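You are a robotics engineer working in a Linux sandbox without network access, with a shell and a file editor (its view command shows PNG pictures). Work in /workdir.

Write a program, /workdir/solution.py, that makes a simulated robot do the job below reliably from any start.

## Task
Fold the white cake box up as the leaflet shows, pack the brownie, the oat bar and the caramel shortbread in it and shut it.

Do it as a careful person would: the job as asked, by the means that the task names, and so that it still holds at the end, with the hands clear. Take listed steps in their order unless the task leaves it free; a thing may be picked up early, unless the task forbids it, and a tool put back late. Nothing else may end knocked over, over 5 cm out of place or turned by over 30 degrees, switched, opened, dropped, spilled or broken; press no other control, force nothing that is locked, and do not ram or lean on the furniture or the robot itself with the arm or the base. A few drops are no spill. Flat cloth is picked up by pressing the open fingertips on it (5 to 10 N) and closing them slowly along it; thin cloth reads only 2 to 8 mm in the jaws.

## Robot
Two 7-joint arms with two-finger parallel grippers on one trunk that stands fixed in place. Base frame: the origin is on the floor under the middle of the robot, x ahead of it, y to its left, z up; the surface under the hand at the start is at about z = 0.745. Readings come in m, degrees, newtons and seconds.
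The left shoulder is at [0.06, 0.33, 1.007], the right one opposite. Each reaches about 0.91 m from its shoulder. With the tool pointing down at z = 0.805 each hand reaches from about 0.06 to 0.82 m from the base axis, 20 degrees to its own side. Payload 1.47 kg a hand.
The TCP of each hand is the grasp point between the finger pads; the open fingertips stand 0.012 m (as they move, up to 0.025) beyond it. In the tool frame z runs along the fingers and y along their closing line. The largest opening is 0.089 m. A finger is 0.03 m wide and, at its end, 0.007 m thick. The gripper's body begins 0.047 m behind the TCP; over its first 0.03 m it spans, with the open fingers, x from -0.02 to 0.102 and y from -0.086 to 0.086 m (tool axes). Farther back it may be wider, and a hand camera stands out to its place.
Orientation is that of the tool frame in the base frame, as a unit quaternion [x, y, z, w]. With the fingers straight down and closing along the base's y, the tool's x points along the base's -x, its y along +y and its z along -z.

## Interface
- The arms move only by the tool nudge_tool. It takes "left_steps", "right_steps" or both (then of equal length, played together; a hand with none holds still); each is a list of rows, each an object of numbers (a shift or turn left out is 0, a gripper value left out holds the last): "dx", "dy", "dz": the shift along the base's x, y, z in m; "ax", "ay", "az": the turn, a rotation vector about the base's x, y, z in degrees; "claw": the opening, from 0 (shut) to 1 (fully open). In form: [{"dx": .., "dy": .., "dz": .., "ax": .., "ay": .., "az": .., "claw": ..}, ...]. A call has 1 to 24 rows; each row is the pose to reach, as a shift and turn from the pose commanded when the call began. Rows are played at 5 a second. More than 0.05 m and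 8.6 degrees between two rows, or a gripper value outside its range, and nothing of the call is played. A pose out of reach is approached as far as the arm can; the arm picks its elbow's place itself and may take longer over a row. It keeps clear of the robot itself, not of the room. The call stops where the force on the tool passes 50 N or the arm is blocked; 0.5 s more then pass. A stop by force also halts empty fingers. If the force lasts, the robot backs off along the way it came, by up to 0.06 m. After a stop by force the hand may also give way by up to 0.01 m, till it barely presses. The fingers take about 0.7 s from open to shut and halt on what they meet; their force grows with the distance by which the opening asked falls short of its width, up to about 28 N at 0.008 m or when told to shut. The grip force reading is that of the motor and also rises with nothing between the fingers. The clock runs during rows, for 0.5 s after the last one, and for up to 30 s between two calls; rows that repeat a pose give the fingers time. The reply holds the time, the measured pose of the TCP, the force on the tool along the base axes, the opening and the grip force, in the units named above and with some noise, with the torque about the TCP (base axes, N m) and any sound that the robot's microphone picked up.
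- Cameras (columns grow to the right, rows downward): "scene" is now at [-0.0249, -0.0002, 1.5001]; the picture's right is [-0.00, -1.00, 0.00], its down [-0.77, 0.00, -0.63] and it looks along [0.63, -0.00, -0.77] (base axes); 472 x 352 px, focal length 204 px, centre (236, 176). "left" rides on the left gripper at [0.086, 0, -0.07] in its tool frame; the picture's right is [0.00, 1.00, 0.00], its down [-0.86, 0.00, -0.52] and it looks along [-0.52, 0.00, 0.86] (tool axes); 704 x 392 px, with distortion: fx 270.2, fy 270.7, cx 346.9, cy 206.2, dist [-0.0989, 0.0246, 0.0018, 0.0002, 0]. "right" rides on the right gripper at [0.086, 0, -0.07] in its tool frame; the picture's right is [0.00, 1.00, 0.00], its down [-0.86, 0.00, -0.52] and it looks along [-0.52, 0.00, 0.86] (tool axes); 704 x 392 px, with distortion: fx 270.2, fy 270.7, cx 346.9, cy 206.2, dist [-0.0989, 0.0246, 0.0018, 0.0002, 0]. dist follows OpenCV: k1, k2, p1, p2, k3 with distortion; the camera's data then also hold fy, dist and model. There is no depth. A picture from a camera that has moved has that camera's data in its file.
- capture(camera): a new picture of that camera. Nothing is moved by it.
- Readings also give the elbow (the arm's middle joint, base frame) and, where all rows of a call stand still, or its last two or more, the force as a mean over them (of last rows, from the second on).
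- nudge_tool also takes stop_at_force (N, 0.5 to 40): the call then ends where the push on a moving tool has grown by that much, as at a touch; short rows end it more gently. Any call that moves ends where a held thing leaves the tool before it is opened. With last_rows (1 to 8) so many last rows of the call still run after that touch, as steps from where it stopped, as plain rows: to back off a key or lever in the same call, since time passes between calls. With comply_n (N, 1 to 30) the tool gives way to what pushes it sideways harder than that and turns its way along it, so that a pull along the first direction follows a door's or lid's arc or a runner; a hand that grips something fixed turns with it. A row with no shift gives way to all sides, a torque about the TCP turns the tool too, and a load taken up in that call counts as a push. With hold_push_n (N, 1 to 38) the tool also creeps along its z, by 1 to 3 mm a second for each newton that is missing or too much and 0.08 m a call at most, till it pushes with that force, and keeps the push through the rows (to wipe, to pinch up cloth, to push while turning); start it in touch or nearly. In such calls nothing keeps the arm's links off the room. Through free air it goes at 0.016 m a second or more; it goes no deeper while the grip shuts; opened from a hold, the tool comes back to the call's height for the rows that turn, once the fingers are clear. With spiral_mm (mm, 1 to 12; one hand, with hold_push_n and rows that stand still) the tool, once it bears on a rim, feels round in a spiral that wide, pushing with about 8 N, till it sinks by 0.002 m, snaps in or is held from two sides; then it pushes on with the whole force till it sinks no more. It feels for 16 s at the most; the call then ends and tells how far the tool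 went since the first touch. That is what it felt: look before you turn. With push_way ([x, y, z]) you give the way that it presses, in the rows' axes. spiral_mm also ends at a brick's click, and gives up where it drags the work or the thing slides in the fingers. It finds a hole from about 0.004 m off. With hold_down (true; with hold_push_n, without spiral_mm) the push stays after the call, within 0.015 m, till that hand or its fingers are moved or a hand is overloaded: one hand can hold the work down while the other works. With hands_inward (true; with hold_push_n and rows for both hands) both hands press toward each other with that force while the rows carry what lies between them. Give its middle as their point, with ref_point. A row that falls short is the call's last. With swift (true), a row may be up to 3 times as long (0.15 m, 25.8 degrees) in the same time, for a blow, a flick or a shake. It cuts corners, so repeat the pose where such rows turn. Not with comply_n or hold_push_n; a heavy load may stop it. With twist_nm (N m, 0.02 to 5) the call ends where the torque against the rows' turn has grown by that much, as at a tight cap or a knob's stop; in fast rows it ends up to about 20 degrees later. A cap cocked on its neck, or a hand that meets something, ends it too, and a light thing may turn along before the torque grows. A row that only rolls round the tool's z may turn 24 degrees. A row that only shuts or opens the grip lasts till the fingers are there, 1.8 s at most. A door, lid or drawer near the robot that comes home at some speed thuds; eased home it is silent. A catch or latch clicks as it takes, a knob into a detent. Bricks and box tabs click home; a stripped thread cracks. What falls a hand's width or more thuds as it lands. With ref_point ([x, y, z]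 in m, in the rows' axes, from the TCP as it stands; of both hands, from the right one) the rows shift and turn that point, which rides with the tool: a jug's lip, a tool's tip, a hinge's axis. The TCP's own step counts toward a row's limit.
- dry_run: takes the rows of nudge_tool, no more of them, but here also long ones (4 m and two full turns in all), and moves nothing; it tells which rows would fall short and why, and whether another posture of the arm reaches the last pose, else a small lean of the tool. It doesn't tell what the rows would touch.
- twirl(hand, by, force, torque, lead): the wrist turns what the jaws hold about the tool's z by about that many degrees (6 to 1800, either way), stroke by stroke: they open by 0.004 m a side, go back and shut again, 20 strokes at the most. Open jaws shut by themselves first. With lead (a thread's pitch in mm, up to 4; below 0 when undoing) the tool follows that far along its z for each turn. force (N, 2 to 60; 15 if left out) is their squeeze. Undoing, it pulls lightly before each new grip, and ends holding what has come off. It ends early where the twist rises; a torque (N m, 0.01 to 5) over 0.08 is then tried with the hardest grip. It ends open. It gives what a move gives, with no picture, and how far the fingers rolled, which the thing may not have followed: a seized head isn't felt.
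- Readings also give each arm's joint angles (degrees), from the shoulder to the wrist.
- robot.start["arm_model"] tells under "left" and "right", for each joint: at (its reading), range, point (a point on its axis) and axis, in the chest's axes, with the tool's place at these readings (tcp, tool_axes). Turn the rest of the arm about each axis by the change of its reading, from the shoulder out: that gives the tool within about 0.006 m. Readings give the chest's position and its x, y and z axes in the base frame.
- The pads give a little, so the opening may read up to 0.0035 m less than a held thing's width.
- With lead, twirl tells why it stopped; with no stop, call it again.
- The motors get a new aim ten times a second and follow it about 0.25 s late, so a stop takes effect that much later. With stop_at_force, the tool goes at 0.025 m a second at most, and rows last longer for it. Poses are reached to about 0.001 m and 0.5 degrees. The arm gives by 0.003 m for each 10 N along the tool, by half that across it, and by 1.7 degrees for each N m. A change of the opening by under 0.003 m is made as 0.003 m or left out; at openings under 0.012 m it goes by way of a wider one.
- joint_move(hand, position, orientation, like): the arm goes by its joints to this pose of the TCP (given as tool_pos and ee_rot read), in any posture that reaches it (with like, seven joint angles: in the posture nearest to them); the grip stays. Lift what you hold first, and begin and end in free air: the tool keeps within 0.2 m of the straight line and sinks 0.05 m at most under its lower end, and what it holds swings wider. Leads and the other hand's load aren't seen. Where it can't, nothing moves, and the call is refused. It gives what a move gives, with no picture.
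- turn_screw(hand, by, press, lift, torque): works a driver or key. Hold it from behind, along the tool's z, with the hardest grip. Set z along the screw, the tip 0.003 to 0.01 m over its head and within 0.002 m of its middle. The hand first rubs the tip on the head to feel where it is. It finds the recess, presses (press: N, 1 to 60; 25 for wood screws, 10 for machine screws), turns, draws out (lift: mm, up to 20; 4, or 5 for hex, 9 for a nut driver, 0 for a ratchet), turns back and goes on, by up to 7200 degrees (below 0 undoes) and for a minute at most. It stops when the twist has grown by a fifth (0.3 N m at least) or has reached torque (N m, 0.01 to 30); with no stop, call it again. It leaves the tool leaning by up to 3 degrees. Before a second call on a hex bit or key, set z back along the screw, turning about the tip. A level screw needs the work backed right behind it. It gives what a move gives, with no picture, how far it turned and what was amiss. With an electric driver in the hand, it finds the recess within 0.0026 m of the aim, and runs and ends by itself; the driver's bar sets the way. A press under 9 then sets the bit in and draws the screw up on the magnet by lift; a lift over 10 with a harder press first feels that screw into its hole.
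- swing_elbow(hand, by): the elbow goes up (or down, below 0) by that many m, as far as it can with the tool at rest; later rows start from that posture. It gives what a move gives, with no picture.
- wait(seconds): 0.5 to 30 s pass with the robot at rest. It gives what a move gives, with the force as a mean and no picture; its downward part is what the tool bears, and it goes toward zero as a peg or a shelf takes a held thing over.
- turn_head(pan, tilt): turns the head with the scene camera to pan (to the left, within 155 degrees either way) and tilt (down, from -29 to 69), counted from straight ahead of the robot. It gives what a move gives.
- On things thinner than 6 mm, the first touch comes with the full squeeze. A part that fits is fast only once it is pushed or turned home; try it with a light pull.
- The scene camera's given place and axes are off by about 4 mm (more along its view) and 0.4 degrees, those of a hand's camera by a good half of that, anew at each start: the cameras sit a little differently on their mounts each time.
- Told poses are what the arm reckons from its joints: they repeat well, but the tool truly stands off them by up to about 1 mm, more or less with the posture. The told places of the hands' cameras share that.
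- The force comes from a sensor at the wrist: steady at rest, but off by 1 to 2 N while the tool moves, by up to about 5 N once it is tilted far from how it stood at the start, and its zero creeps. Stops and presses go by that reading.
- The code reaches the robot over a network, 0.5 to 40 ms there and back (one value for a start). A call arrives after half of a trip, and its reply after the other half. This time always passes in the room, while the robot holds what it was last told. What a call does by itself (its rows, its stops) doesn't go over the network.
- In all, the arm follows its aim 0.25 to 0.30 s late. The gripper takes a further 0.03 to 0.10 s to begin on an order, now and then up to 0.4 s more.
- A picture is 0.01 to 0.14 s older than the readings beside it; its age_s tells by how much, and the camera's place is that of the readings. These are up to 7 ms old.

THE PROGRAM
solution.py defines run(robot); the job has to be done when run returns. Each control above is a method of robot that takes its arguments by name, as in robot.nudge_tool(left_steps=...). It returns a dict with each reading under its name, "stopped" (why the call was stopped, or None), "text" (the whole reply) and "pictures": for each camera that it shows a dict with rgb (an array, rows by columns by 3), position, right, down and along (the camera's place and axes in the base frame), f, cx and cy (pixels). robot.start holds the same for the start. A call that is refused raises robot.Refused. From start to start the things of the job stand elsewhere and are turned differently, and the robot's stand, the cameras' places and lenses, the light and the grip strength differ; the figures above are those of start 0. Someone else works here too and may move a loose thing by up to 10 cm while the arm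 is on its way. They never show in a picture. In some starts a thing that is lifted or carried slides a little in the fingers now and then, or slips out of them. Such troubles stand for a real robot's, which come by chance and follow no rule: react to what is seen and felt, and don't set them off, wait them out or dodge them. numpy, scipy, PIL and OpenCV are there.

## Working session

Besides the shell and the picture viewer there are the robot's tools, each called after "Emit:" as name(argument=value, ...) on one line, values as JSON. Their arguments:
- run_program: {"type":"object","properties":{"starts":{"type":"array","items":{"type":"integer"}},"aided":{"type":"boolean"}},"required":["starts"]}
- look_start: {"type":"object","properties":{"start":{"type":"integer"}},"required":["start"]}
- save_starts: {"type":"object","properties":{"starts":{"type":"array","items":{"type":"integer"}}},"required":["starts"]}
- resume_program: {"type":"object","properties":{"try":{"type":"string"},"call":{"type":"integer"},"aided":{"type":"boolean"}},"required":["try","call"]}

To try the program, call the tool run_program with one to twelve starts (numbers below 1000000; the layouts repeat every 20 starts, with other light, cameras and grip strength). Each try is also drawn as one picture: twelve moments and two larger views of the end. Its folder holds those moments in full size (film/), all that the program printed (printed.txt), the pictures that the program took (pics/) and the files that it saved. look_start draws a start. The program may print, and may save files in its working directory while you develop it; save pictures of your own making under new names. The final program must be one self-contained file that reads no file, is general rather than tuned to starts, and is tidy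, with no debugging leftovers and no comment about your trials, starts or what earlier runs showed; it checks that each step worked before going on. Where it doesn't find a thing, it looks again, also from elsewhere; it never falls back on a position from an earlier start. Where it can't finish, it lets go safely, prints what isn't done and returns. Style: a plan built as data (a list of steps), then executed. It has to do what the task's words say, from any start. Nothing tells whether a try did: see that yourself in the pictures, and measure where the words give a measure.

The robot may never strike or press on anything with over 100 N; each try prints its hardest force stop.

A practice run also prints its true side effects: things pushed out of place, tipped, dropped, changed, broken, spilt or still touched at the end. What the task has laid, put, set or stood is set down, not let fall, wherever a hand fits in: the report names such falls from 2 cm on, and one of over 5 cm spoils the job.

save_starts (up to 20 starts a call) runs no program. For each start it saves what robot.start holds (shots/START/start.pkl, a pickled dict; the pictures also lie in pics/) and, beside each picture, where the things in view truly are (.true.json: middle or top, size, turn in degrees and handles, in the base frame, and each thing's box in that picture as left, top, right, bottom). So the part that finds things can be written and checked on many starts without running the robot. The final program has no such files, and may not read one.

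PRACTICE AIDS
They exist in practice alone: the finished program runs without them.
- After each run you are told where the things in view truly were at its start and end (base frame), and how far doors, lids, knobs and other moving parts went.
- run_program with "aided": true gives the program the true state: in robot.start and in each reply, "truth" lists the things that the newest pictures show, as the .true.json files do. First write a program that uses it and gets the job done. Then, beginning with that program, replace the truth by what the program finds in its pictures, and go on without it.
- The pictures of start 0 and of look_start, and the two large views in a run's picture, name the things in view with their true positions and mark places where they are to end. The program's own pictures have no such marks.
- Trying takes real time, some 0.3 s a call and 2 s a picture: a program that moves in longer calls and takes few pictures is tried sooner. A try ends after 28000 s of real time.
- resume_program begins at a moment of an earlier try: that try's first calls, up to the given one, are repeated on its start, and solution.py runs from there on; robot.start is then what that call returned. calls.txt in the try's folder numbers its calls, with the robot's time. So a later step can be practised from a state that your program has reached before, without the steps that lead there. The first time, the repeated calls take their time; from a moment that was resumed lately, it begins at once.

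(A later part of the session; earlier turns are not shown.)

```bash
cd /workdir && cat src/a_head.py src/b_model.py src/f_arms.py src/g_job.py
```

```text
"""Fold the white cake box as its leaflet shows, pack three cakes in it and shut it.

Lengths are in mm and angles in degrees. Most places are given in the box frame: its origin is on
the table under the middle of the base, Y runs from the front wall to the lid (to the robot's left)
and X across the box, away from the robot.
"""
import re
from collections import namedtuple
from contextlib import suppress
from itertools import product

import cv2
import numpy as np
from scipy.spatial.transform import Rotation
from scipy.special import softmax

TABLE = 745.0
UP = np.array([0.0, 0.0, 1.0])
HANDS = ("left", "right")


class Trouble(Exception):
    """A step went wrong in a way that the program cannot mend."""


def cs(angle):
    return np.array([np.cos(np.radians(angle)), np.sin(np.radians(angle))])


def unit(v):
    return v / np.linalg.norm(v, axis=-1, keepdims=True)


def turn(axis, angle):
    axis = np.eye(3)["xyz".index(axis)] if isinstance(axis, str) else axis
    return Rotation.from_rotvec(np.radians(angle) * axis)


def aim(along, camera):
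    """Tool orientation with the fingers along one direction and the camera toward another."""
    z = unit(np.array(along, float))
    x = unit(camera - z * (z @ camera))
    return Rotation.from_matrix(np.column_stack([x, np.cross(z, x), z]))


def down(azimuth):
    return aim(-UP, np.r_[cs(azimuth), 0])


def place(points, x, y, yaw):
    """Base coordinates of points given in a frame that lies on the table at x, y, yaw."""
    c, s = cs(yaw)
    return np.asarray(points, float) @ np.array([[c, s, 0], [-s, c, 0], [0, 0, 1]]) + [x, y, TABLE]


# ---------------------------------------------------------------- the box

CARD = 3.0
Panel = namedtuple("Panel", "parent hinge out outline")


def strip(y0, half0, y1, half1):
    return [(-half0, y0), (half0, y0), (half1, y1), (-half1, y1)]


def blank():
    """The panels as they lie flat: what each hangs on, its crease, its way outward, its outline."""
    panels = {
        "base": Panel(None, (0, 0), (0, 1), strip(-91.6, 86, 91.6, 86)),
        "front wall": Panel("base", (0, -91.6), (0, -1), strip(-91.6, 88, -142.7, 88)),
        "wall top": Panel("front wall", (0, -142.7), (0, -1), strip(-142.7, 84.2, -149.4, 84.2)),
        "inner wall": Panel("wall top", (0, -149.4), (0, -1), strip(-149.4, 84.2, -200.4, 81.2)),
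        "back wall": Panel("base", (0, 91.6), (0, 1), strip(91.6, 87.1, 142.5, 87.1)),
        "lid": Panel("back wall", (0, 142.5), (0, 1), strip(142.5, 82, 315.7, 82)),
        "tuck": Panel("lid", (0, 315.7), (0, 1), strip(315.7, 78.2, 360, 66)),
    }
    side = [(86, -88.2), (138.2, -88.2), (138.2, 88.2), (86, 88.2)]
    wing = [(82, 149.3), (91, 151.2), (101, 159), (110, 168.3), (118.6, 182.5), (125.7, 197.2), (125.7, 293.8), (82, 310.8)]
    for sx, name in ((-1, "near"), (1, "far")):
        panels[name + " side"] = Panel("base", (sx * 86, 0), (sx, 0), np.multiply(side, (sx, 1)))
        panels[name + " wing"] = Panel("lid", (sx * 82, 0), (sx, 0), np.multiply(wing, (sx, 1)))
        for sy, end, tip in ((-1, " front ear", 148.9), (1, " back ear", 147.4)):
            ear = [(90, 88.2), (136.4, 88.2), (136.4, 127.5), (125.6, tip), (90, tip)]
            panels[name + end] = Panel(name + " side", (0, sy * 88.2), (0, sy), np.multiply(ear, (sx, sy)))
    return {name: p._replace(outline=np.array(p.outline, float)) for name, p in panels.items()}


PANELS = blank()
POSE = ("x", "y", "yaw")
LOOSE = dict.fromkeys(POSE, 20)


def outward(outline):
    """Outward normals of a convex outline's edges."""
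    normals = unit((np.roll(outline, -1, 0) - outline)[:, ::-1] * [1, -1])
    return normals * np.sign(((outline - outline.mean(0)) * normals).sum(1, keepdims=True))


def on_crease(point):
    return any(p.parent and abs((point - p.hinge) @ p.out) < 0.1
               and np.all(np.abs(point - np.clip(point, p.outline.min(0), p.outline.max(0))) < 2)
               for p in PANELS.values())


def rim(spacing=5.0):
    """Points along all panel edges: panel number, flat place, outward normal, whether cut."""
    rows = []
    for number, panel in enumerate(PANELS.values()):
        for a, b, normal in zip(panel.outline, np.roll(panel.outline, -1, 0), outward(panel.outline)):
            count = int(np.linalg.norm(b - a) / spacing)
            for point in (a + (b - a) * (i + 1) / (count + 1) for i in range(count)):
                rows.append((number, *point, *normal, not on_crease(point)))
    rows = np.array(rows)
    return rows[:, 0].astype(int), rows[:, 1:3], rows[:, 3:5], rows[:, 5] > 0


RIM_PANEL, RIM_POINT, RIM_NORMAL, RIM_CUT = rim()


def panel_frames(box):
    """For each panel the 4 x 4 matrix that takes its flat place (z = 0 in mid card) to the base frame."""
    frames = {None: np.eye(4)}
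    frames[None][:3, :3] = turn("z", box["yaw"]).as_matrix()
    frames[None][:3, 3] = box["x"], box["y"], TABLE + CARD / 2
    for name, panel in PANELS.items():
        fold, hinge = np.eye(4), np.r_[panel.hinge, 0]
        fold[:3, :3] = turn(np.array([panel.out[1], -panel.out[0], 0.0]), box.get(name, 0)).as_matrix()
        fold[:3, 3] = hinge - fold[:3, :3] @ hinge
        frames[name] = frames[panel.parent] @ fold
    return np.array([frames[name] for name in PANELS])


def first_hit(frames, eye, points):
    """How far along the way from the eye to each point (1 at the point) a card face is met first."""
    nearest = np.full(len(points), np.inf)
    for frame, panel in zip(frames, PANELS.values()):
        start, ways = (eye - frame[:3, 3]) @ frame[:3, :3], (points - eye) @ frame[:3, :3]
        t = (np.sign(start[2]) * CARD / 2 - start[2]) / (ways[:, 2] + 1e-9)
        normals = outward(panel.outline)
        inside = ((start[:2] + t[:, None] * ways[:, :2]) @ normals.T <= (panel.outline * normals).sum(1)).all(1)
        nearest = np.where(inside & (t > 0), np.minimum(nearest, t), nearest)
    return nearest


# ---------------------------------------------------------------- the arms

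OPEN = 88.9
SHOULDER = {"left": np.array([60.0, 330.0, 1007.0]), "right": np.array([60.0, -330.0, 1007.0])}
ELBOW_UP = [15, 5, 0, 120, 0, 40, 20]
Aim = namedtuple("Aim", "position rotation width")


def tip_reach(width):
    """How far the fingertips stand beyond the TCP at this opening."""
    return np.sqrt(55.0 ** 2 - (width / 2 - 9) ** 2) - 29.9


def between(a, b, share):
    turned = Rotation.from_rotvec((b.rotation * a.rotation.inv()).as_rotvec() * share)
    return Aim(a.position + (b.position - a.position) * share, turned * a.rotation, a.width + (b.width - a.width) * share)


def shifted(pose, shift):
    return pose._replace(position=pose.position + shift)


def azimuth(vector):
    return np.degrees(np.arctan2(vector[1], vector[0]))


def lean_and_roll(hand, pose, wrist=0.0):
    """A pose's lean from fingers down (a rotation vector), and its camera's way, in the turn that the wrist is in."""
    along = pose.rotation.apply(UP)
    lean = unit(np.cross(-UP, along) + 1e-9) * np.arccos(np.clip(-along[2], -1, 1))
    camera = (Rotation.from_rotvec(-lean) * pose.rotation).apply([1, 0, 0])
    expected = azimuth(pose.position - SHOULDER[hand]) + wrist
    return lean, expected + (azimuth(camera) - expected + 180) % 360 - 180


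def stretch(hand, pose):
    """How far the arm has to reach for a pose; 640 is its length."""
    along = pose.rotation.apply(UP)
    wrist = pose.position - 246.8 * along - SHOULDER[hand]
    height = wrist @ along
    return np.hypot(height, np.linalg.norm(wrist - height * along) - 76)


def give(hand, pose, force):
    """How far an aim has to lie beyond a pose for the tool to push there with this force."""
    toward = (SHOULDER[hand] - pose.position) * (1, 1, 0) / 600
    return force * np.array([0.58, 0.58, 0.25 + 0.5 * toward @ toward]) - 0.3 * (force[2] * toward + (force @ toward) * UP)


def in_rows(start, stages, step):
    """Stages (each an aim for every hand that moves) with others put between them, close enough for rows."""
    rows = []
    for a, b in zip([start] + stages, stages):
        count = int(max(max(np.linalg.norm(b[hand].position - a[hand].position) / step,
                            np.degrees((b[hand].rotation * a[hand].rotation.inv()).magnitude()) / 7.4) for hand in b) - 1e-6) + 1
        rows += [{hand: between(a[hand], b[hand], (i + 1) / count) for hand in b} for i in range(count)]
    return rows


def too_short(note):
    gaps = np.array(re.findall(r"short by ([\d.]+) m and ([\d.]+) deg", note), float)
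    return not len(gaps) or (gaps > [0.004, 4]).any()


class Arms:
    """The robot's controls in terms of absolute aims."""

    def __init__(self, robot):
        self.robot, self.reply, self.clicks = robot, robot.start, 0
        self.aims = {hand: self.measured(hand) for hand in HANDS}

    def call(self, control, **arguments):
        try:
            self.reply = getattr(self.robot, control)(**arguments)
        except self.robot.Refused as refusal:
            raise Trouble(f"the robot refused a move: {refusal}") from None
        self.clicks += self.reply["text"].partition("heard:")[2].partition("\n")[0].count("click")
        return self.reply["stopped"]

    def measured(self, hand):
        return Aim(np.array(self.reply[hand + "_tool_pos"]) * 1000, Rotation.from_quat(self.reply[hand + "_ee_rot"]),
                   self.reply[hand + "_gripper_width"] * 1000)

    def settle(self, hand):
        """Take the measured pose for the commanded one."""
        self.aims[hand] = self.measured(hand)._replace(width=self.aims[hand].width)

    def holding(self):
        return self.reply["right_grasp_force"] > 0.6

    def rows(self, hand, path):
        start = self.aims[hand]
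        return [dict(zip(("dx", "dy", "dz", "ax", "ay", "az", "claw"), map(float, (
            *(pose.position - start.position) / 1000, *(pose.rotation * start.rotation.inv()).as_rotvec(degrees=True),
            np.clip(pose.width / OPEN, 0, 1))))) for pose in path]

    def move(self, ways, step=35.0, carrying=False, **options):
        """Take hands together through equally many aims, step mm a row. True if a touch or a lost load ended it."""
        stages = [dict(zip(ways, goals)) for goals in zip(*ways.values())]
        while stages:
            stages = in_rows({hand: self.aims[hand] for hand in ways}, stages, step)
            path = [dict(self.aims)] + stages[:24]
            stopped = self.call("nudge_tool", **{hand + "_steps": self.rows(hand, [stage[hand] for stage in path[1:]])
                                                 for hand in ways}, **options) or ""
            short = re.search(r"as far as the arm can: row (\d+).*", self.reply["text"])
            ended = short or re.search(r"row (\d+)", stopped)
            row = int(ended[1]) if ended else len(path) - 1
            touched, slipped = "as much as was asked" in stopped, "left the tool" in stopped
            for hand in ways:
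                self.aims[hand] = path[row][hand]
                if touched:
                    a, b = path[row - 1][hand], path[row][hand]
                    way = b.position - a.position
                    share = (self.measured(hand).position - a.position) @ way / max(way @ way, 1e-9)
                    self.aims[hand] = between(a, b, np.clip(share, -4, 1))
                elif stopped or short:
                    self.settle(hand)
            for hand in HANDS:
                held = self.aims[hand]
                given = np.linalg.norm(held.position - self.measured(hand).position)
                if given > 5 + np.linalg.norm(self.reply[hand + "_force"]) or stopped and not touched:
                    self.settle(hand)
                    if slipped and given > 3:
                        self.go(hand, [held], 5)
            if short and too_short(short[0]):
                raise Trouble("a pose is out of reach")
            if touched or slipped and carrying and not self.holding():
                return True
            if stopped and not slipped:
                raise Trouble(stopped)
            stages = stages[row - slipped:]
        return False

    def go(self, hand, way, step=35.0, **options):
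        return self.move({hand: way}, step, **options)

    def grip(self, hand, *widths):
        self.go(hand, [self.aims[hand]._replace(width=width) for width in widths])

    def travel(self, hand, *goals, **options):
        """Go through free air, rolling the way round that does not turn the camera past the shoulder."""
        way, wrist = [self.aims[hand]], self.reply[hand + "_joint angles"][6] * (1 if hand == "left" else -1)
        for goal in goals:
            start = way[-1]
            (lean0, roll0), (lean1, roll1) = lean_and_roll(hand, start, wrist), lean_and_roll(hand, goal)
            wrist = 0.0
            for share in np.linspace(0, 1, int(abs(roll1 - roll0) / 60) + 2)[1:]:
                rotation = Rotation.from_rotvec(lean0 + (lean1 - lean0) * share) * down(roll0 + (roll1 - roll0) * share)
                way.append(between(start, goal, share)._replace(rotation=rotation))
        return self.go(hand, way[1:], **options)

    def jump(self, hand, goal, like):
        """Go by the joints to the posture nearest to like."""
        stopped = self.call("joint_move", hand=hand, position=(goal.position / 1000).tolist(),
                            orientation=goal.rotation.as_quat().tolist(), like=like)
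        self.settle(hand)
        if stopped:
            raise Trouble(stopped)
        self.aims[hand] = goal._replace(width=self.aims[hand].width)

    def unwind(self):
        """Bring the right elbow back up where the arm has wound round at its shoulder."""
        if abs(self.reply["right_joint angles"][0]) > 65:
            self.jump("right", self.aims["right"], ELBOW_UP)

    def press(self, hand, force):
        """Push on what the tool touches with this force, and keep pushing."""
        for _ in range(5):
            missing = np.add(force, self.reply[hand + "_force"])
            if np.linalg.norm(missing) < 2:
                return
            self.go(hand, [shifted(self.aims[hand], give(hand, self.aims[hand], missing))], 3)

    def ease_off(self, hand, height):
        """End a press and rise."""
        slack = self.aims[hand]._replace(position=self.measured(hand).position)
        self.go(hand, [between(self.aims[hand], slack, share) for share in (0.3, 0.6, 0.8, 1)]
                + [shifted(slack, UP * z) for z in (4, height)])

    def balls(self, camera):
        """Balls that cover what a camera sees of the hands."""
        balls = []
        for hand in HANDS:
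            position, rotation, width = self.measured(hand)
            own = [((x, side * (width / 2 + y), tip_reach(width) - z), radius) for side in (-1, 1) for x, y, z, radius in
                   ((-8, 3, 6, 11), (8, 3, 6, 11), (0, 6, 22, 19), (0, 12, 42, 22), (0, 20, 62, 24))]
            if camera != hand:
                own += [((0, 0, -90), 55), ((0, 0, -150), 50), ((0, 0, -210), 50), ((86, 0, -65), 28), ((60, 0, -110), 25)]
            balls += [(position + rotation.apply(centre), radius) for centre, radius in own]
        return balls


# ---------------------------------------------------------------- what the robot knows of the job

CAMERAS = ("left", "right", "scene")
MID_TABLE = {"x": 500.0, "y": 120.0, "yaw": 0.0}
Pin = namedtuple("Pin", "hand point rotation force")


class Job(Arms):
    """The arms together with the box's pose and folds, as last seen."""

    def __init__(self, robot):
        super().__init__(robot)
        self.box = {**MID_TABLE, **dict.fromkeys(PANELS, 0.0)}
        self.mounts = {camera: np.zeros(6) for camera in CAMERAS}
        self.table = self.work_place = self.pinned = self.vacated = None
        self.cakes = {}

    @property
    def pose(self):
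        return np.array([self.box[k] for k in POSE])

    def at(self, point, rotation, width=0.0, offset=(0, 0, 0), pose=None):
        """The aim that puts the fingertips, or a tool point so far from them, at a point of the box frame."""
        pose = self.pose if pose is None else pose
        rotation = turn("z", pose[2]) * rotation
        return Aim(place(point, *pose) - rotation.apply(np.add(offset, UP * tip_reach(width))), rotation, width)

    def local(self, point):
        return turn("z", -self.box["yaw"]).apply(point - place([0, 0, 0], *self.pose))

    def tip(self, hand, offset=(0, 0, 0)):
        position, rotation, width = self.measured(hand)
        return self.local(position + rotation.apply(np.add(offset, UP * tip_reach(width))))

    def force(self, hand):
        return turn("z", -self.box["yaw"]).apply(self.reply[hand + "_force"])

    def views(self, *cameras):
        return [View(camera, self.robot.capture(camera=camera)["pictures"][camera], self.balls(camera), self.mounts[camera])
                for camera in cameras]

    def find_blank(self, views):
        """Seek the flat blank all over the table, and learn from it how the cameras sit. Tells whether it is found."""
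        rough = search(views, {**self.box, **MID_TABLE}, 290, 70, 14)
        best = max((adjust(views, box, LOOSE) for box in rough), key=lambda box: merit(views, box))
        self.box = adjust(views, best, LOOSE, self.mounts)
        return borne_out(views, self.box) and borne_out(views[-2:], self.box)

    def look(self, folds=(), or_unmoved=False):
        """See how the box stands now. These folds have moved and should be near the angles given, or else where they were."""
        views, expected = self.views(*CAMERAS), {**self.box, **dict(folds)}
        found = fit(views, expected, folds)
        if or_unmoved:
            found = max(found, fit(views, self.box, folds), key=lambda box: merit(views, box))
        if not borne_out(views, found):
            others = [fit(views, box, folds) for box in search(views, expected, 132, 30)]
            found = max([found] + others, key=lambda box: merit(views, box) + 10 * (box is found))
        if not borne_out(views, found, folds, 0.55):
            raise Trouble("the box is not seen as it should be")
        self.box = found

    def look_for(self, name, middle, reach, least=0.38):
        """Seek a cake, and those to be packed later, round a point with the right hand's camera. Tells whether it is found."""
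        view, = self.views("right")
        likely = stuffs(view, self.table.colour)
        scores = {}
        for sought in (name, *later(name)):
            scores[sought], found = find_cake(view, likely, sought, middle, reach, self.table.edge)
            if scores[sought] > (least if sought == name else 0.5):
                self.cakes[sought] = found
        return scores[name] > least

    def pin(self, pin, lean=(0, 0)):
        """Hold the base down with a shut hand that leans with a force that meets a push to come."""
        force = turn("z", self.box["yaw"]).apply([*lean, -pin.force])
        if self.pinned is pin:
            self.press(pin.hand, force)
            return self.look()
        self.unpin()
        for _ in range(3):
            self.travel(pin.hand, self.at([*pin.point, 100], pin.rotation))
            self.look()
            self.go(pin.hand, [self.at([*pin.point, z], pin.rotation) for z in (100, 70)])
            touching = self.at([*pin.point, CARD + 15 * abs(pin.rotation.as_matrix()[2, 0])], pin.rotation)
            if not self.go(pin.hand, [touching], 5, stop_at_force=8):
                self.pinned = pin
                self.press(pin.hand, force)
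                self.look()
                if np.linalg.norm(self.tip(pin.hand)[:2] - pin.point) < 12:
                    return
            self.pinned = None
            self.ease_off(pin.hand, 100)
        raise Trouble("the base cannot be held down")

    def unpin(self):
        if self.pinned:
            hand, self.pinned = self.pinned.hand, None
            self.ease_off(hand, 100)

    def let_go(self):
        """Open what is gripped and draw both hands back along their fingers, the one that holds down last."""
        hands = sorted(HANDS, key=lambda hand: bool(self.pinned) and self.pinned.hand == hand)
        self.pinned = None
        for hand, low in zip(hands * 2, (240, 240, 90, 90)):
            self.settle(hand)
            if self.tip(hand)[2] < low:
                self.draw_back(hand)

    def draw_back(self, hand):
        with suppress(Trouble):
            width = self.measured(hand).width
            if hand == "right" and width > 35 and self.holding():
                self.go(hand, [shifted(self.aims[hand], UP * (8 - self.tip(hand)[2]))], 5, stop_at_force=5)
            if width > 2:
                self.grip(hand, *np.minimum(width + np.array([6, 12, 20]), OPEN))
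            back = shifted(self.aims[hand], -90 * self.aims[hand].rotation.apply(UP))
            self.go(hand, [back, shifted(back, UP * 30)], 10)
        self.settle(hand)
```

```bash
cd /workdir && cat src/k_plan.py src/i_pack.py src/j_shut.py; cat lg.sh; cat dev/x_roll.py
```

```text
# ---------------------------------------------------------------- the plan

Step = namedtuple("Step", "name action arguments result", defaults=((), {}))
Angle = namedtuple("Angle", "usual least most", defaults=(-90, 130))
PLAN = [
    Step("find the blank", survey),
    Step("slide the blank to the work place", slide_blank),
    Step("fold the far side up", fold_side, (1,),
         {"far side": Angle(89, 84, 96), "far front ear": Angle(-38), "far back ear": Angle(-38)}),
    Step("fold the near side up", fold_side, (-1,),
         {"near side": Angle(89, 84, 96), "near front ear": Angle(-38), "near back ear": Angle(-38)}),
    Step("fold the near front ear in", fold_ear, (-1, -1), {"near front ear": Angle(85, 81, 100)}),
    Step("fold the far front ear in", fold_ear, (1, -1), {"far front ear": Angle(85, 81, 100)}),
    Step("raise the front wall", raise_front_wall, (),
         {"front wall": Angle(43, 32, 60), "wall top": Angle(3), "inner wall": Angle(29)}),
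    Step("roll the front wall over the ears", roll_front_wall, (),
         {"front wall": Angle(90, 85, 96), "wall top": Angle(80), "inner wall": Angle(100, 90)}),
    Step("slide the box to the packing place", slide_tray),
    Step("fold the near back ear in", fold_ear, (-1, 1), {"near back ear": Angle(86, 84, 100)}),
    Step("fold the far back ear in", fold_ear, (1, 1), {"far back ear": Angle(86, 84, 100)}),
    Step("lift the lid", lift_lid, (), {"lid": Angle(11, 8, 30), "tuck": Angle(1)}),
    Step("raise the back wall", raise_back_wall, (), {"back wall": Angle(28, 18, 50), "lid": Angle(12, 0, 30), "tuck": Angle(0)}),
    Step("fold the far wing", fold_wing, (1,), {"far wing": Angle(91, 85, 100)}),
    Step("fold the near wing", fold_wing, (-1,), {"near wing": Angle(91, 85, 100)}),
    Step("fold the tuck", fold_tuck, (), {"tuck": Angle(49, 38, 70)}),
    Step("pack the brownie", pack, ("brownie",)),
    Step("pack the oat bar", pack, ("oat bar",)),
    Step("pack the caramel shortbread", pack, ("caramel shortbread",)),
    Step("shut the lid", shut_lid, (), {"back wall": Angle(88, 84, 96), "lid": Angle(92, 85, 98)}),
]


def usual(step):
    return {name: angle.usual for name, angle in step.result.items()}


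def recover(job, step):
    """Let go, see what has become of the box, if need be from high above, and fetch it back if it has strayed."""
    job.let_go()
    if not job.table:
        return
    try:
        job.unwind()
        job.look(usual(step), or_unmoved=True)
    except Trouble:
        stand_back(job)
        job.look(usual(step), or_unmoved=True)
    if job.work_place is not None and not job.cakes and np.linalg.norm(astray(job)) > 35:
        stand_back(job)
        drag_box(job)
        stand_back(job)


def faults(job, step, slack):
    return [f"the {name} stands at {job.box[name]:.0f} degrees" for name, angle in step.result.items()
            if not angle.least - slack <= job.box[name] <= angle.most + slack]


def carry_out(job, step):
    """Do a step and check its result, up to five times and less strictly after the first. Tells whether it is done."""
    troubled = False
    for slack in (0, 2, 4, 4, 4):
        try:
            if troubled:
                recover(job, step)
            if not troubled or not step.result or faults(job, step, 0):
                step.action(job, *step.arguments)
                if step.result:
                    job.look(usual(step))
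            troubled = False
            if not faults(job, step, slack):
                return True
            print(f"{step.name}: {', '.join(faults(job, step, slack))}")
        except Trouble as trouble:
            troubled = True
            print(f"{step.name}: {trouble}")
    return False


def run(robot):
    job = Job(robot)
    for number, step in enumerate(PLAN):
        if not carry_out(job, step):
            job.let_go()
            print("Not done:", "; ".join(step.name for step in PLAN[number:]))
            return
    print("The cakes are packed and the box is shut.")
# ---------------------------------------------------------------- packing

Grip = namedtuple("Grip", "size play shift lean twist")
VANTAGES = [Aim(np.array([x, y, 985.0]), turn("y", -lean) * down(0), OPEN)
            for x, y, lean in ((600, -200, 26), (520, -200, 0), (560, 30, 12), (700, -260, 30))]


def on_cake(cake, grip, width, height=0.0):
    """The aim that holds a cake at a place (x, y, bottom, yaw), with the fingertips 7 mm above its bottom."""
    heading = turn("z", cake[3] + grip.twist)
    rotation = heading * turn("y", -grip.lean) * down(0)
    tips = cake[:3] + heading.apply([grip.shift, 0, 7 + 15 * cs(grip.lean)[1] + height])
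    return Aim(tips - rotation.apply(UP * tip_reach(grip.size)), rotation, width)


def in_box(job, name, y=None, bottom=CARD):
    """A cake's place in the box, or a place on its way there."""
    (x, slot_y), yaw = CAKES[name].slot, CAKES[name].yaw
    return np.r_[place((x, slot_y if y is None else y, bottom), *job.pose), job.box["yaw"] + yaw]


def clearance(job, name, points):
    """How far each point lies from the nearest other cake."""
    return np.min([np.full(len(points), 500.0)] + [gaps(points, *at[[0, 1, 3]], *CAKES[other][:2])
                                                   for other, at in job.cakes.items() if other != name], axis=0)


def seek_cake(job, name):
    job.travel("right", shifted(job.aims["right"], UP * max(900 - job.aims["right"].position[2], 0)))
    for least, vantage in product((0.55, 0.4), VANTAGES):
        job.travel("right", vantage)
        job.unwind()
        if job.look_for(name, (620, -50), 350, least):
            return
    raise Trouble(f"the {name} is not found")


def usable(job, name, grip):
    """Whether the fingers have room for a grip and the arm reaches it."""
    cake = job.cakes[name]
    tips, knuckles = (place(patch(grip.shift - 16, grip.shift + 16, -half, half), *cake[:2], cake[3] + grip.twist)
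                      for half in grip.size / 2 + grip.play + np.array([9, 16]))
    inside = gaps(knuckles, *job.pose, 173, 173) < 0
    return ((inside.all() or not inside.any()) and clearance(job, name, tips).min() > 0
            and all(stretch("right", on_cake(cake, grip, 0, height)) < 632 for height in (0, 70)))


def choose_grip(job, name, across):
    """The roomiest, most central and most upright grip across one of these sizes that is usable, or None."""
    kind, cake = CAKES[name], job.cakes[name]
    away = azimuth(cake[:2] - SHOULDER["right"][:2])
    twists = sorted((0, 90, 180, 270), key=lambda twist: -cs(cake[3] + twist - away)[0])
    grips = (Grip(kind.length if twist % 180 else kind.width, play, shift, lean, twist)
             for play, shift, lean, twist in product((8, 4.5), (0, 12, -12), (0, 8, 16, 22, 30), twists))
    return next((grip for grip in grips if grip.size in across and usable(job, name, grip)), None)


def detour(job, name, grip, start, goal):
    """The place by way of which a cake is best carried so that it does not pass over the others."""
    def cost(via):
        legs = [(np.linspace(a[:3], b[:3], 20), np.linalg.norm((a - b)[:2])) for a, b in ((start, via), (via, goal))]
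        return sum(length * (1 + np.maximum(60 - clearance(job, name, points), 0).mean() / 4) for points, length in legs)

    vias = [start + (*far * cs(way), 0, 0) for far in (50, 100, 150) for way in range(0, 360, 20)]
    return min([start] + [via for via in vias if via[0] > job.table.edge + 70 and job.local(via[:3])[1] < -165
                          and stretch("right", on_cake(via, grip, 0)) < 632], key=cost)


def carry(job, name, grip, places, step, **options):
    """Take the held cake through places."""
    way = [on_cake(cake, grip, job.aims["right"].width) for cake in places]
    ended = job.travel("right", *way, step=step, carrying=True, **options)
    if not job.holding():
        raise Trouble(f"the {name} has slipped out of the fingers")
    if ended:
        raise Trouble(f"the {name} meets something on its way")


def see_again(job, name, cake):
    """A cake's place now, of its like turns in the one nearest to that of an earlier place."""
    if not job.look_for(name, cake, 110):
        raise Trouble(f"the {name} is no longer there")
    now, period = job.cakes[name], 90 if CAKES[name].length == CAKES[name].width else 180
    now[3] = cake[3] + (now[3] - cake[3] + period / 2) % period - period / 2
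    return now


def approach(job, name, across):
    """Bring the open fingers down close over a cake, which may be moved meanwhile. Gives its place, the grip and the opening."""
    for _ in range(5):
        aimed, grip = job.cakes[name], choose_grip(job, name, across)
        if not grip:
            raise Trouble(f"the fingers cannot get at the {name}")
        opening = min(grip.size + 2 * grip.play, OPEN)
        job.travel("right", on_cake(aimed, grip, opening, 70))
        cake = see_again(job, name, aimed)
        if np.linalg.norm(cake - aimed) < 12 and usable(job, name, grip._replace(play=grip.play - 2)):
            job.go("right", [on_cake(cake, grip, opening, 30)])
            if np.linalg.norm((see_again(job, name, cake) - cake)[:2]) < 8:
                job.cakes[name] = cake
                return cake, grip, opening
            job.go("right", [on_cake(cake, grip, opening, 70)])
    raise Trouble(f"the {name} does not lie still")


def pick(job, name, across):
    """Grip a cake lightly and lift it over the others. Gives the grip."""
    cake, grip, opening = approach(job, name, across)
    if job.go("right", [on_cake(cake, grip, opening)], 5, stop_at_force=5):
        raise Trouble(f"the fingers meet something beside the {name}")
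    width = grip.size - CAKES[name].squeeze
    for _ in range(3):
        job.grip("right", grip.size + 8, grip.size + 4, grip.size + 4)
        job.grip("right", *[width] * 5)
        force = job.reply["right_grasp_force"]
        if 1.3 < force < 6:
            carry(job, name, grip, [cake + (0, 0, z, 0) for z in (4, 10, 33)], 10)
            return grip
        width += np.clip((force - 3) / 2, -1.2, 1.5)
    raise Trouble(f"the {name} is not felt between the fingers")


def set_down(job, name, grip, cake):
    carry(job, name, grip, [cake + (0, 0, 32, 0)], 15)
    carry(job, name, grip, [cake - (0, 0, 0.5, 0)], 4, stop_at_force=9)
    job.grip("right", *grip.size + np.array([3, 7, 7]))
    job.go("right", [on_cake(cake, grip, grip.size + 7, 30)], 8)
    job.go("right", [on_cake(cake, grip, grip.size + 16, 90)])
    if not job.look_for(name, cake, 60):
        raise Trouble(f"the {name} is not where it was set down")


def packed(job, name):
    """Whether a cake lies in the box, clear of the lid's flaps and of the places of the cakes to come."""
    kind, cake = CAKES[name], job.cakes[name]
    points = place(patch(-kind.length / 2, kind.length / 2, -kind.width / 2, kind.width / 2), *cake[[0, 1, 3]])
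    return gaps(points, *job.pose, 154, 160).max() < 0 and all(
        gaps(points, *in_box(job, other)[[0, 1, 3]], *CAKES[other][:2]).min() > 0 for other in later(name))


def pack(job, name):
    """Take a cake from where it lies and set it down in its place in the box."""
    kind = CAKES[name]
    seek_cake(job, name)
    job.look()
    if packed(job, name):
        return
    if not choose_grip(job, name, [kind.width]) and job.vacated is not None:
        grip = pick(job, name, [kind.width, min(kind.length, 75)])
        set_down(job, name, grip, np.r_[job.vacated[:3], job.cakes[name][3]])
    grip = pick(job, name, [kind.width])
    origin = job.cakes[name]
    placing = grip._replace(twist=0)
    try:
        if job.local(origin[:3])[1] < -140:
            gate = in_box(job, name, -165, 41)
            carry(job, name, grip, [detour(job, name, grip, origin + (0, 0, 33, 0), gate)], 20)
            carry(job, name, placing, [gate, in_box(job, name, -160, 68)], 20)
        else:
            carry(job, name, grip, [origin + (0, 0, 66, 0)], 20)
        job.look()
        carry(job, name, placing, [in_box(job, name, bottom=68)], 15)
        set_down(job, name, placing, in_box(job, name))
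    except Trouble:
        if job.holding():
            job.go("right", [shifted(job.aims["right"], UP * max(85 - job.tip("right")[2], 0))], 15)
            carry(job, name, grip, [origin + (0, 0, 70, 0)], 20)
            set_down(job, name, grip, origin)
        raise
    if origin[2] == TABLE + SLATE:
        job.vacated = origin
    job.look()
    if not packed(job, name):
        raise Trouble(f"the {name} does not lie in its place")


# ---------------------------------------------------------------- shutting

LID_PUSH = ((20, 14, 155, 14), (32, 18, 125, 24), (45, 22, 90, 33), (57, 25, 65, 42), (68, 27, 45, 46), (80, 28, 40, 48),
            (90, 32, 40, 50), (90, 40, 40, 52), (90, 50, 40, 55), (90, 60, 40, 58), (90, 72, 40, 62))


def behind_lid(job, wall, lid, up, pitch, gap=0.0):
    crease, along, normal = lid_frame(wall, lid)
    return job.at(crease + along * up - normal * (1.5 + gap), turn("x", pitch - 90) * down(0), 0, (0, 7, 0))


def shut_lid(job):
    """Push the lid over from behind, guide its tuck in behind the front wall and press it down."""
    backstop, pusher, presser = (turn("x", lean) * down(0) for lean in (55, 62, 25))

    def on_tuck_face(angle):
        crease = polar(161, 174) + (91.6, 52.5)
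        return job.at((0, *crease - polar(angle - 19, 34, 1.5)), pusher)

    job.travel("left", job.at((0, 350, 230), turn("x", -50) * down(0)))
    job.travel("right", job.at((0, -130, 100), backstop))
    job.look()
    job.go("right", [job.at((0, -115, 32), backstop), job.at((0, -98, 32), backstop)], 10)
    job.go("left", [job.at((0, 370, 150), turn("x", -70) * down(0)), behind_lid(job, 18, 12, 160, 14, 10)], 20)
    if job.go("left", [behind_lid(job, *stage) for stage in LID_PUSH], 8, stop_at_force=12):
        raise Trouble("the lid's wings jam")
    job.go("right", [job.at((0, -125, 40), pusher), job.at((0, -135, 110), pusher)])
    job.box.update(dict.fromkeys(("back wall", "near back ear", "far back ear"), 90))
    job.look({"lid": 70, "tuck": job.box["tuck"]})
    for _ in range(3):
        job.go("right", [on_tuck_face(a) for a in (40, 50, 60, 70, 80, 90, 100, 108)], 6)
        job.go("left", [behind_lid(job, 90, 76, 40, 64)], 3)
        job.move({"left": [behind_lid(job, 90, 82, 40, 67)], "right": [job.at((0, -76.5, 60), pusher)]}, 1.5)
        job.go("right", [job.at((0, -90, 68), pusher), job.at((0, -135, 110), pusher)], 6)
        job.look({"lid": 81, "tuck": 94})
        if job.box["tuck"] > 80:
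            break
        job.go("left", [behind_lid(job, *LID_PUSH[-1])], 3)
    else:
        raise Trouble("the tuck does not go in")
    job.go("right", [job.at((0, -100, 115), presser), job.at((0, -68, 100), presser)])
    if job.go("right", [job.at((0, -68, 55), presser)], 3, stop_at_force=10):
        raise Trouble("the lid does not go down")
    job.go("left", [shifted(job.aims["left"], (0, 30, 80))], 15)
    job.go("right", [job.at((0, -68, 62), presser)], 2)
    job.move({"left": [job.at((0, 140, 200), turn("x", -15) * down(0))], "right": [job.at((0, -140, 200), turn("x", 15) * down(0))]})


#!/bin/bash
# lg.sh RUN_start STEP [head] [cols]
awk -v s="$2" '/^== /{on=($2==s)} on' runs/$1/log.txt | sed 's/stopped in row \([0-9]*\) ([a-z]* hand): the force on the tool changed.*/TOUCH\1/; s/out of reach, approached as far as the arm can/OOR/; s/   */ /g; s/\[ /[/g; s/w0.0\/2[0-9] //g; s/ |\[0 0 [12]\] t0//' | cut -c1-${4:-170} | head -${3:-80}

_go = Arms.go
def go(self, hand, way, step=35.0, **o):
    if o.get("stop_at_force") == 22:
        for i, a in enumerate(way):
            r = _go(self, hand, [a], step, **o)
            if i in (1, 3, 5): self.views("left", "right", "scene")
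            if r: return r
        raise Trouble("stop")
    return _go(self, hand, way, step, **o)
Arms.go = go
```

```bash
cd /workdir && ls runs/073_start104 runs/073_start104/pics; cut -c1-260 runs/073_start104/log.txt | head -60
```

```text
runs/073_start104:
calls.txt
data.pkl
film
film.png
log.txt
pics
printed.txt
solution.py
states.pkl

runs/073_start104/pics:
212_scene.json
212_scene.png
214_left.json
214_left.png
215_right.json
215_right.png
216_scene.json
216_scene.png
223_left.json
223_left.png
224_right.json
224_right.png
225_scene.json
225_scene.png
228_left.json
228_left.png
229_right.json
229_right.png
230_scene.json
230_scene.png
233_left.json
233_left.png
234_right.json
234_right.png
235_scene.json
235_scene.png
== 7 roll the front wall over the ears (after call 179)
 180 293s L [ 0.2 58.3  7.3] F[-0.   2.3 24.9] w0.0/22 j2/67 nS=86 nBE=-41 nFE=85 FW=42 WT=5 IW=26 fS=86 fBE=-37 fFE=84 |[ 0 -1  1] t0
   look  [486.4 151.2  -0.2] err [ 0.6  1.1 -0.1] 0.82 0.3s
 184 297s R [  35.1 -202.8  125.7] F[-0.5  0.2  0.3] w59.9/0 j31/31  |[ 0 -1  1] t0
 185 299s R [  34.1 -203.    72.5] F[-0.5  0.4  0.4] w59.6/0 j31/31  |[ 0 -1  1] t0
 186 304s R [ 35.4 -91.2  73.6] F[-0.   0.6  4.6] w60.8/1 j38/41 nFE=90 FW=90 WT=15 IW=51 fS=85 fFE=91 |[ 0 -1  1] t0
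 187 305s R [ 35.4 -79.3  64.9] F[ 0.8 -0.1  4.1] w53.2/1 j39/42 WT=16 IW=58 |[ 0 -1  1] t0
 188 307s R [ 35.3 -75.2  58.5] F[1.  1.  4.9] w52.9/1 j39/42 FW=89 IW=64 fFE=90 |[ 0 -1  1] t0
 189 309s R [ 35.3 -74.8  52. ] F[-0.8 -1.9  6.7] w45.9/3 j40/43 FW=90 WT=15 IW=70 fFE=91 |[ 0 -1  1] t0
 193 310s R [ 36.9 -77.7  48.4] F[-2.6 -8.2 12.9] w40.0/9 j40/43 nFE=106 WT=14 IW=74 fFE=101 |[ 0 -1  1] t0
 194 311s R [ 37.9 -79.5  44.2] F[-2.  -9.3 14.8] w37.2/10 j40/43 nFE=109 IW=79 fFE=104 |[ 0 -1  1] t0
 198 313s R [ 38.9 -82.   39.4] F[ -1.5 -10.5  15.6] w34.7/10 j40/43 WT=11 IW=77 |[ 0 -1  1] t0
 199 314s R [ 39.4 -83.6  36.3] F[-1.1 -9.5 16.2] w33.3/18 j40/43 nFE=110 IW=70 |[ 0 -1  1] t0
 203 316s R [ 39.5 -83.9  33.8] F[-0.1 -7.2 15.7] w33.9/17 j40/43 nFE=102 IW=74 fFE=98 |[ 0 -1  1] t0
 204 317s R [ 39.4 -84.5  30.4] F[ 1.4 -3.2 13.4] w33.6/17 j39/42 nFE=90 IW=78 fFE=90 |[ 0 -1  1] t0
 205 318s R [ 39.6 -85.5  30.1] F[ 1.6 -1.4 13. ] w33.6/16 j39/42 FW=89 IW=80 fFE=90 |[ 0 -1  1] t0
!!!! roll the front wall over the ears: stop
 206 320s R [ 39.6 -85.5  35.3] F[-0.4 -1.9  4. ] w56.8/1 j39/42 FW=90 WT=13 IW=69 fFE=91 |[ 0 -1  1] t0
 207 323s R [ 32.7 -88.2 140.9] F[-0.1  0.2  0.2] w53.5/0 j39/41 nFE=85 FW=52 WT=5 IW=44 fFE=84 |[ 0 -1  1] t0
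 208 326s L [-10.2  86.8 108. ] F[ 0.4 -0.3 -0.1] w0.0/21 j-1/74  |[-4  0  2] t0
!!!! FAILED 7 roll the front wall over the ears
```

```bash
cd /workdir && ./lg.sh 072_start104 7 40 230; cat mk.py
```

```text
== 7 roll the front wall over the ears (after call 179)
 look [486.4 151. -0.2] err [0.6 1. -0.1] 0.82 0.3s
 183 297s R [34.7 -203. 125.8] F[-0. 0.8 0.7] w59.6/0 j31/31 |[0 -1 1] t0
 184 298s R [34.3 -203.1 71.7] F[-0.5 0.2 0.2] w59.6/0 j31/31 |[0 -1 1] t0
 185 303s R [35.2 -91.5 74. ] F[-0.5 0.2 3.8] w60.8/1 j38/41 nFE=90 FW=90 WT=14 IW=50 fS=85 fFE=90 |[0 -1 1] t0
 186 305s R [35.2 -79.6 65.2] F[-0. 0.3 4.3] w53.5/0 j39/42 WT=16 IW=56 |[0 -1 1] t0
 187 310s R [39.6 -83.5 33. ] F[0.3 -6.6 14.7] w33.9/14 j39/42 nFE=98 WT=11 IW=74 fFE=96 |[0 -1 1] t0
 188 311s R [39.4 -85.3 29.3] F[1.4 -0.8 12.1] w33.6/13 j39/42 nFE=90 FW=89 WT=13 IW=79 fFE=90 |[0 -1 1] t0
 189 317s R [39.3 -85.7 27.9] F[1.6 -1. 10.5] w33.3/11 j39/42 IW=82 |[0 -1 1] t0
 190 320s R [35.6 -83.6 20.2] F[-5.9 0.8 9.5] w40.0/2 j34/36 WT=14 IW=95 |[0 -1 1] t0
 191 326s R [35.6 -85.8 19.3] F[-5.2 -1.7 9.5] w37.2/12 j34/36 FW=88 WT=9 IW=111 |[0 -1 1] t0
 192 330s R [35.9 -85.3 17.3] F[-3.7 -0.1 5.7] w44.5/3 j34/36 FW=84 WT=11 IW=110 |[0 -1 1] t0
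 193 336s R [36.2 -86.1 16.8] F[-2.5 0.8 5.4] w39.5/13 j34/36 FW=86 WT=8 IW=117 fS=86 |[0 -1 1] t0
 194 339s R [36.8 -86.1 16.9] F[-2.2 0.4 5.2] w47.3/1 j34/36 nS=88 FW=82 WT=10 IW=113 fS=88 |[0 -1 1] t0
 195 345s R [36.9 -87.1 16.3] F[-1.5 -0.3 5.1] w39.5/12 j34/36 FW=85 WT=7 IW=121 |[0 -1 1] t0
!!!! roll the front wall over the ears: the jaws do not hold the rolled wall
 196 346s R [37.1 -86.6 15.9] F[-0.6 0.9 1.1] w39.2/11 j34/36 IW=124 |[1 -1 1] t0 TOUCH2
 197 353s R [40. -88.4 21.5] F[-0. 0.4 3.6] w64.1/1 j34/36 nFE=88 FW=78 WT=10 IW=110 fFE=88 |[1 -1 1] t0
 198 356s R [56.1 -87.8 137.1] F[-0.7 0.1 -0.1] w59.9/0 j33/36 nFE=86 FW=52 WT=5 IW=72 fFE=86 |[1 -1 1] t0
 199 359s L [-2.4 88.7 122.2] F[0.4 -0.1 0. ] j-1/75 |[1 -1 1] t0
 look [486.9 150. -0.7] err [0.1 -0.2 -0.1] 0.91 FW=51.6-1.6 WT=5.4-0.3 IW=72.4-41.8 0.6s
 203 360s L [0.6 59.8 99.6] F[0.7 -0.1 0. ] j1/76
 look [487.3 150.2 -0.7] err [0.5 0. -0.1] 0.89 0.2s
 207 362s L [0.3 59.9 69.9] F[0.8 -0.1 0. ] j1/73
 208 365s L [0.1 59.9 7.9] F[0.3 -0.2 1.6] j1/67
 209 367s L [0.4 59.7 7.5] F[-2.2 -0.1 21.7] j1/66
 210 367s L [0.4 59.6 7.4] F[-0.1 1.3 24.4] j1/66
 look [487. 150.1 -0.7] err [0.2 -0.2 -0.1] 0.81 0.3s
 214 370s R [35.8 -184.4 124.8] F[-0.3 0.5 0.2] w59.9/0 j30/34
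 215 371s R [35.4 -184.8 79.4] F[-0.4 -0. 0.5] w59.9/0 j30/34
 216 376s R [36.2 -81.3 61.8] F[-1.3 -1. 2.7] w52.4/1 j38/44 FW=56 WT=7 IW=91
 217 379s R [37.6 -78.6 57.4] F[-0.2 -0.7 3.5] w39.5/1 j38/44 nS=90 nFE=88 FW=60 WT=10 IW=109 fS=89 fFE=87 |[0 1 1] t0 TOUCH11
!!!! roll the front wall over the ears: the inner wall jams
 218 380s R [37.1 -79. 56.5] F[-0.5 -1. 2.6] w51.2/1 j38/44 FW=54 IW=107 |[0 1 1] t0 TOUCH3
 219 382s R [36.6 -79.3 57.5] F[-0.4 -0.6 2. ] w59.1/1 j38/44 FW=50 WT=8 IW=102 fFE=86 |[0 1 1] t0
 220 386s R [35.9 -78.1 176.9] F[-0.5 0.3 0. ] w59.1/0 j38/43 FW=52 WT=6 IW=72 |[0 1 1] t0
 221 389s L [-1.2 91.1 121.9] F[0.4 0.2 -0.2] j-1/74 |[0 1 1] t0
 look [487.1 150.2 -0.7] err [0.3 -0.6 -0.1] 0.92 FW=51.6+1.9 WT=5.5-0.1 IW=72.4-41.8 0.6s
 225 390s L [0.3 60.1 100.4] F[0.5 -0.1 0. ] j1/76 |[0 1 1] t0
 look [487. 150.6 -0.7] err [0.2 -0.2 -0.1] 0.94 0.3s
"""mk.py MODE [stop=N] [from=RUNDIR:STEP] [tries=N]"""
import sys,glob,pickle,base64
mode=sys.argv[1]; o=dict(a.split('=') for a in sys.argv[2:])
src=''.join(open(f).read() for f in sorted(glob.glob('src/*.py')))
if mode!='final':
    state=''
    if 'from' in o:
        d,k=o['from'].split(':'); d=glob.glob('runs/'+d)[0]; s=pickle.load(open(d+'/states.pkl','rb'))[int(k)]; state=base64.b64encode(s).decode()
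        print('resume',d,'call',pickle.loads(s)['calls'])
    if 'tries' in o: src=src.replace('for slack in (0, 2, 4, 4, 4):','for slack in (0, 2, 4, 4, 4)[:%s]:'%o['tries'])
    src+=f'\nMODE={mode!r}; STOP={o.get("stop")}; STATE={state!r}\n'+open('dev/aid.py').read()
    if 'extra' in o: src+=open(o['extra']).read()
open('solution.py','w').write(src); compile(src,'s','exec'); print(len(src.split('\n')),'lines')
```

```bash
cd /workdir && python3 -c "
from PIL import Image
ims=[Image.open(f'runs/073_start104/pics/{n}.png') for n in ('223_left','224_right','228_left','229_right','233_left','234_right')]
W,H=ims[0].size
o=Image.new('RGB',(2*W,3*H))
for i,m in enumerate(ims): o.paste(m,((i%2)*W,(i//2)*H))
o.save('view/a.png')
"; for r in 072_start105 072_start107 072_start108 072_start116 072_start117 072_start119; do echo $r; ./lg.sh $r 7 9 200 | tail -6; done
```

```text
072_start105
 182 294s L [0.2 60.5 70.6] F[-0.1 -0.2 0.7] j-3/66 |[1 0 1] t0
 183 297s L [0.3 60.3 8.6] F[-0.1 -0.5 0.2] j-3/59 |[1 0 1] t0
 184 299s L [0.6 60.3 7.2] F[-1.1 -1. 19.1] j-3/58 |[1 0 1] t0
 185 300s L [0.7 60.4 7. ] F[-1. 1.8 24.8] j-3/58 |[1 0 1] t0
 look [478. 224.3 0.9] err [0.2 0. 0.2] 0.75 0.3s
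 189 302s R [34.1 -201. 125.3] F[-1. 0.2 -0.2] w59.9/0 j58/29
072_start107
 206 331s L [0.2 59.2 69.5] F[0.4 -0.6 -0.4] w0.0/18 j1/67 |[-1 1 1] t0
 207 334s L [0.1 59.5 8.2] F[0.5 -0.6 -0.5] w0.0/18 j2/58 |[-1 1 1] t0
 208 335s L [0.2 59.4 7.4] F[-3.3 0.7 22.6] w0.0/16 j3/57 |[-1 1 1] t0
 209 336s L [0.3 59.5 7.3] F[-0.8 0.7 23.3] w0.0/16 j3/57 |[-1 1 1] t0
 look [404.5 181. -2.1] err [0. -0.8 0. ] 0.88 0.2s
 213 338s R [34.1 -217.1 125.1] F[-0.1 -0.5 -0.3] w59.7/0 j14/43 |[0 1 1] t0
072_start108
 181 298s R [36. -204.4 72.2] F[-0.2 0. -0.2] w60.0/0 j46/27 |[-1 2 1] t0
 182 304s R [36.1 -92.9 72.4] F[-1.3 -0.4 3.9] w60.3/1 j52/37 nS=85 FW=90 fFE=90 WT=12 nFE=90 IW=54 |[-1 2 1] t0
 183 305s R [36.5 -80.6 63.9] F[-0. -0.3 3.5] w52.8/0 j52/38 WT=14 IW=62 |[-1 2 1] t0
 184 310s R [38.5 -79.9 31. ] F[-0.5 -0.3 11.5] w21.9/5 j52/38 nS=86 WT=23 IW=126 |[-1 2 1] t0
 185 312s R [38.2 -83. 25.3] F[1.3 5. 7. ] w16.5/22 j51/37 WT=39 IW=125 |[-1 2 1] t0
 186 313s R [38.4 -86.4 22.5] F[2.2 1.2 4.4] w9.3/22 j51/37 fS=88 nS=88 WT=57 IW=122 |[-1 2 1] t0
072_start116
 173 283s R [35.1 -203.3 72.6] F[-0.5 -0.7 0.1] w59.9/0 j39/30 |[1 2 1] t0
 174 288s R [34.8 -92.3 72.7] F[-0.5 -0.9 3.4] w60.5/0 j44/40 FW=90 IW=50 WT=14 nFE=91 fFE=90 |[1 2 1] t0
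 175 289s R [35.3 -79.9 63.9] F[-0.3 -1.2 3.3] w52.9/1 j45/41 IW=60 WT=16 |[1 2 1] t0
 176 294s R [35.6 -79.1 29.1] F[-0.3 0.6 8.3] w23.2/11 j45/41 IW=127 WT=21 |[1 2 1] t0
 177 296s R [35.6 -82. 26.7] F[-2.3 2.2 9.7] w17.5/19 j45/40 nS=87 IW=126 WT=34 |[1 2 1] t0
 178 297s R [35.5 -84.6 23.8] F[-1.5 0.2 6.4] w11.9/23 j45/40 IW=124 WT=48 |[1 2 1] t0
072_start117
 171 288s R [35.2 -203.1 70.6] F[-0.1 -0. 1. ] w59.7/0 j47/36 |[-1 1 1] t0
 172 293s R [35.7 -91.3 72.8] F[0. -0.5 4.5] w60.3/1 j52/44 nFE=90 FW=90 WT=15 IW=49 nS=86 fFE=90 fS=86 |[-1 1 1] t0
 173 294s R [35.7 -79.1 64. ] F[0.1 -0.6 4.4] w52.8/1 j52/45 WT=17 IW=58 |[-1 1 1] t0
 174 300s R [37.5 -80.6 29.2] F[-0.8 -2.4 11.4] w24.4/12 j53/44 WT=20 IW=127 |[-1 1 1] t0
 175 301s R [37.5 -83.3 27.1] F[-0.9 -0. 12.1] w18.8/20 j53/44 WT=32 IW=126 fS=87 |[-1 1 1] t0
 176 302s R [37.7 -85.8 24.1] F[-0.2 -1.5 9.7] w13.6/20 j53/44 WT=45 IW=124 nS=87 |[-1 1 1] t0
072_start119
 172 276s R [35.5 -201.4 72.5] F[0.5 -0.6 -0.3] w60.5/0 j54/34 |[1 0 1] t0
 173 282s R [35.6 -91.4 72. ] F[0.7 -0.5 3.5] w61.2/1 j57/42 IW=54 nS=86 FW=90 nFE=90 WT=12 fS=86 fFE=90 |[1 0 1] t0
 174 283s R [35.6 -78.6 63.4] F[0.7 -0.5 3. ] w53.2/1 j57/43 IW=62 WT=14 |[1 0 1] t0
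 175 288s R [37.6 -80.3 30.6] F[-1.6 -3.7 13.3] w24.1/10 j57/42 IW=128 WT=17 |[1 0 1] t0
 176 290s R [37.6 -83.1 27.8] F[1. 0.9 11.5] w18.9/20 j57/42 IW=126 WT=31 |[1 0 1] t0
 177 292s R [37.6 -85.7 24.5] F[-0.4 -3. 9.8] w12.7/21 j57/42 IW=124 nS=87 WT=47 fS=87 |[1 0 1] t0
```

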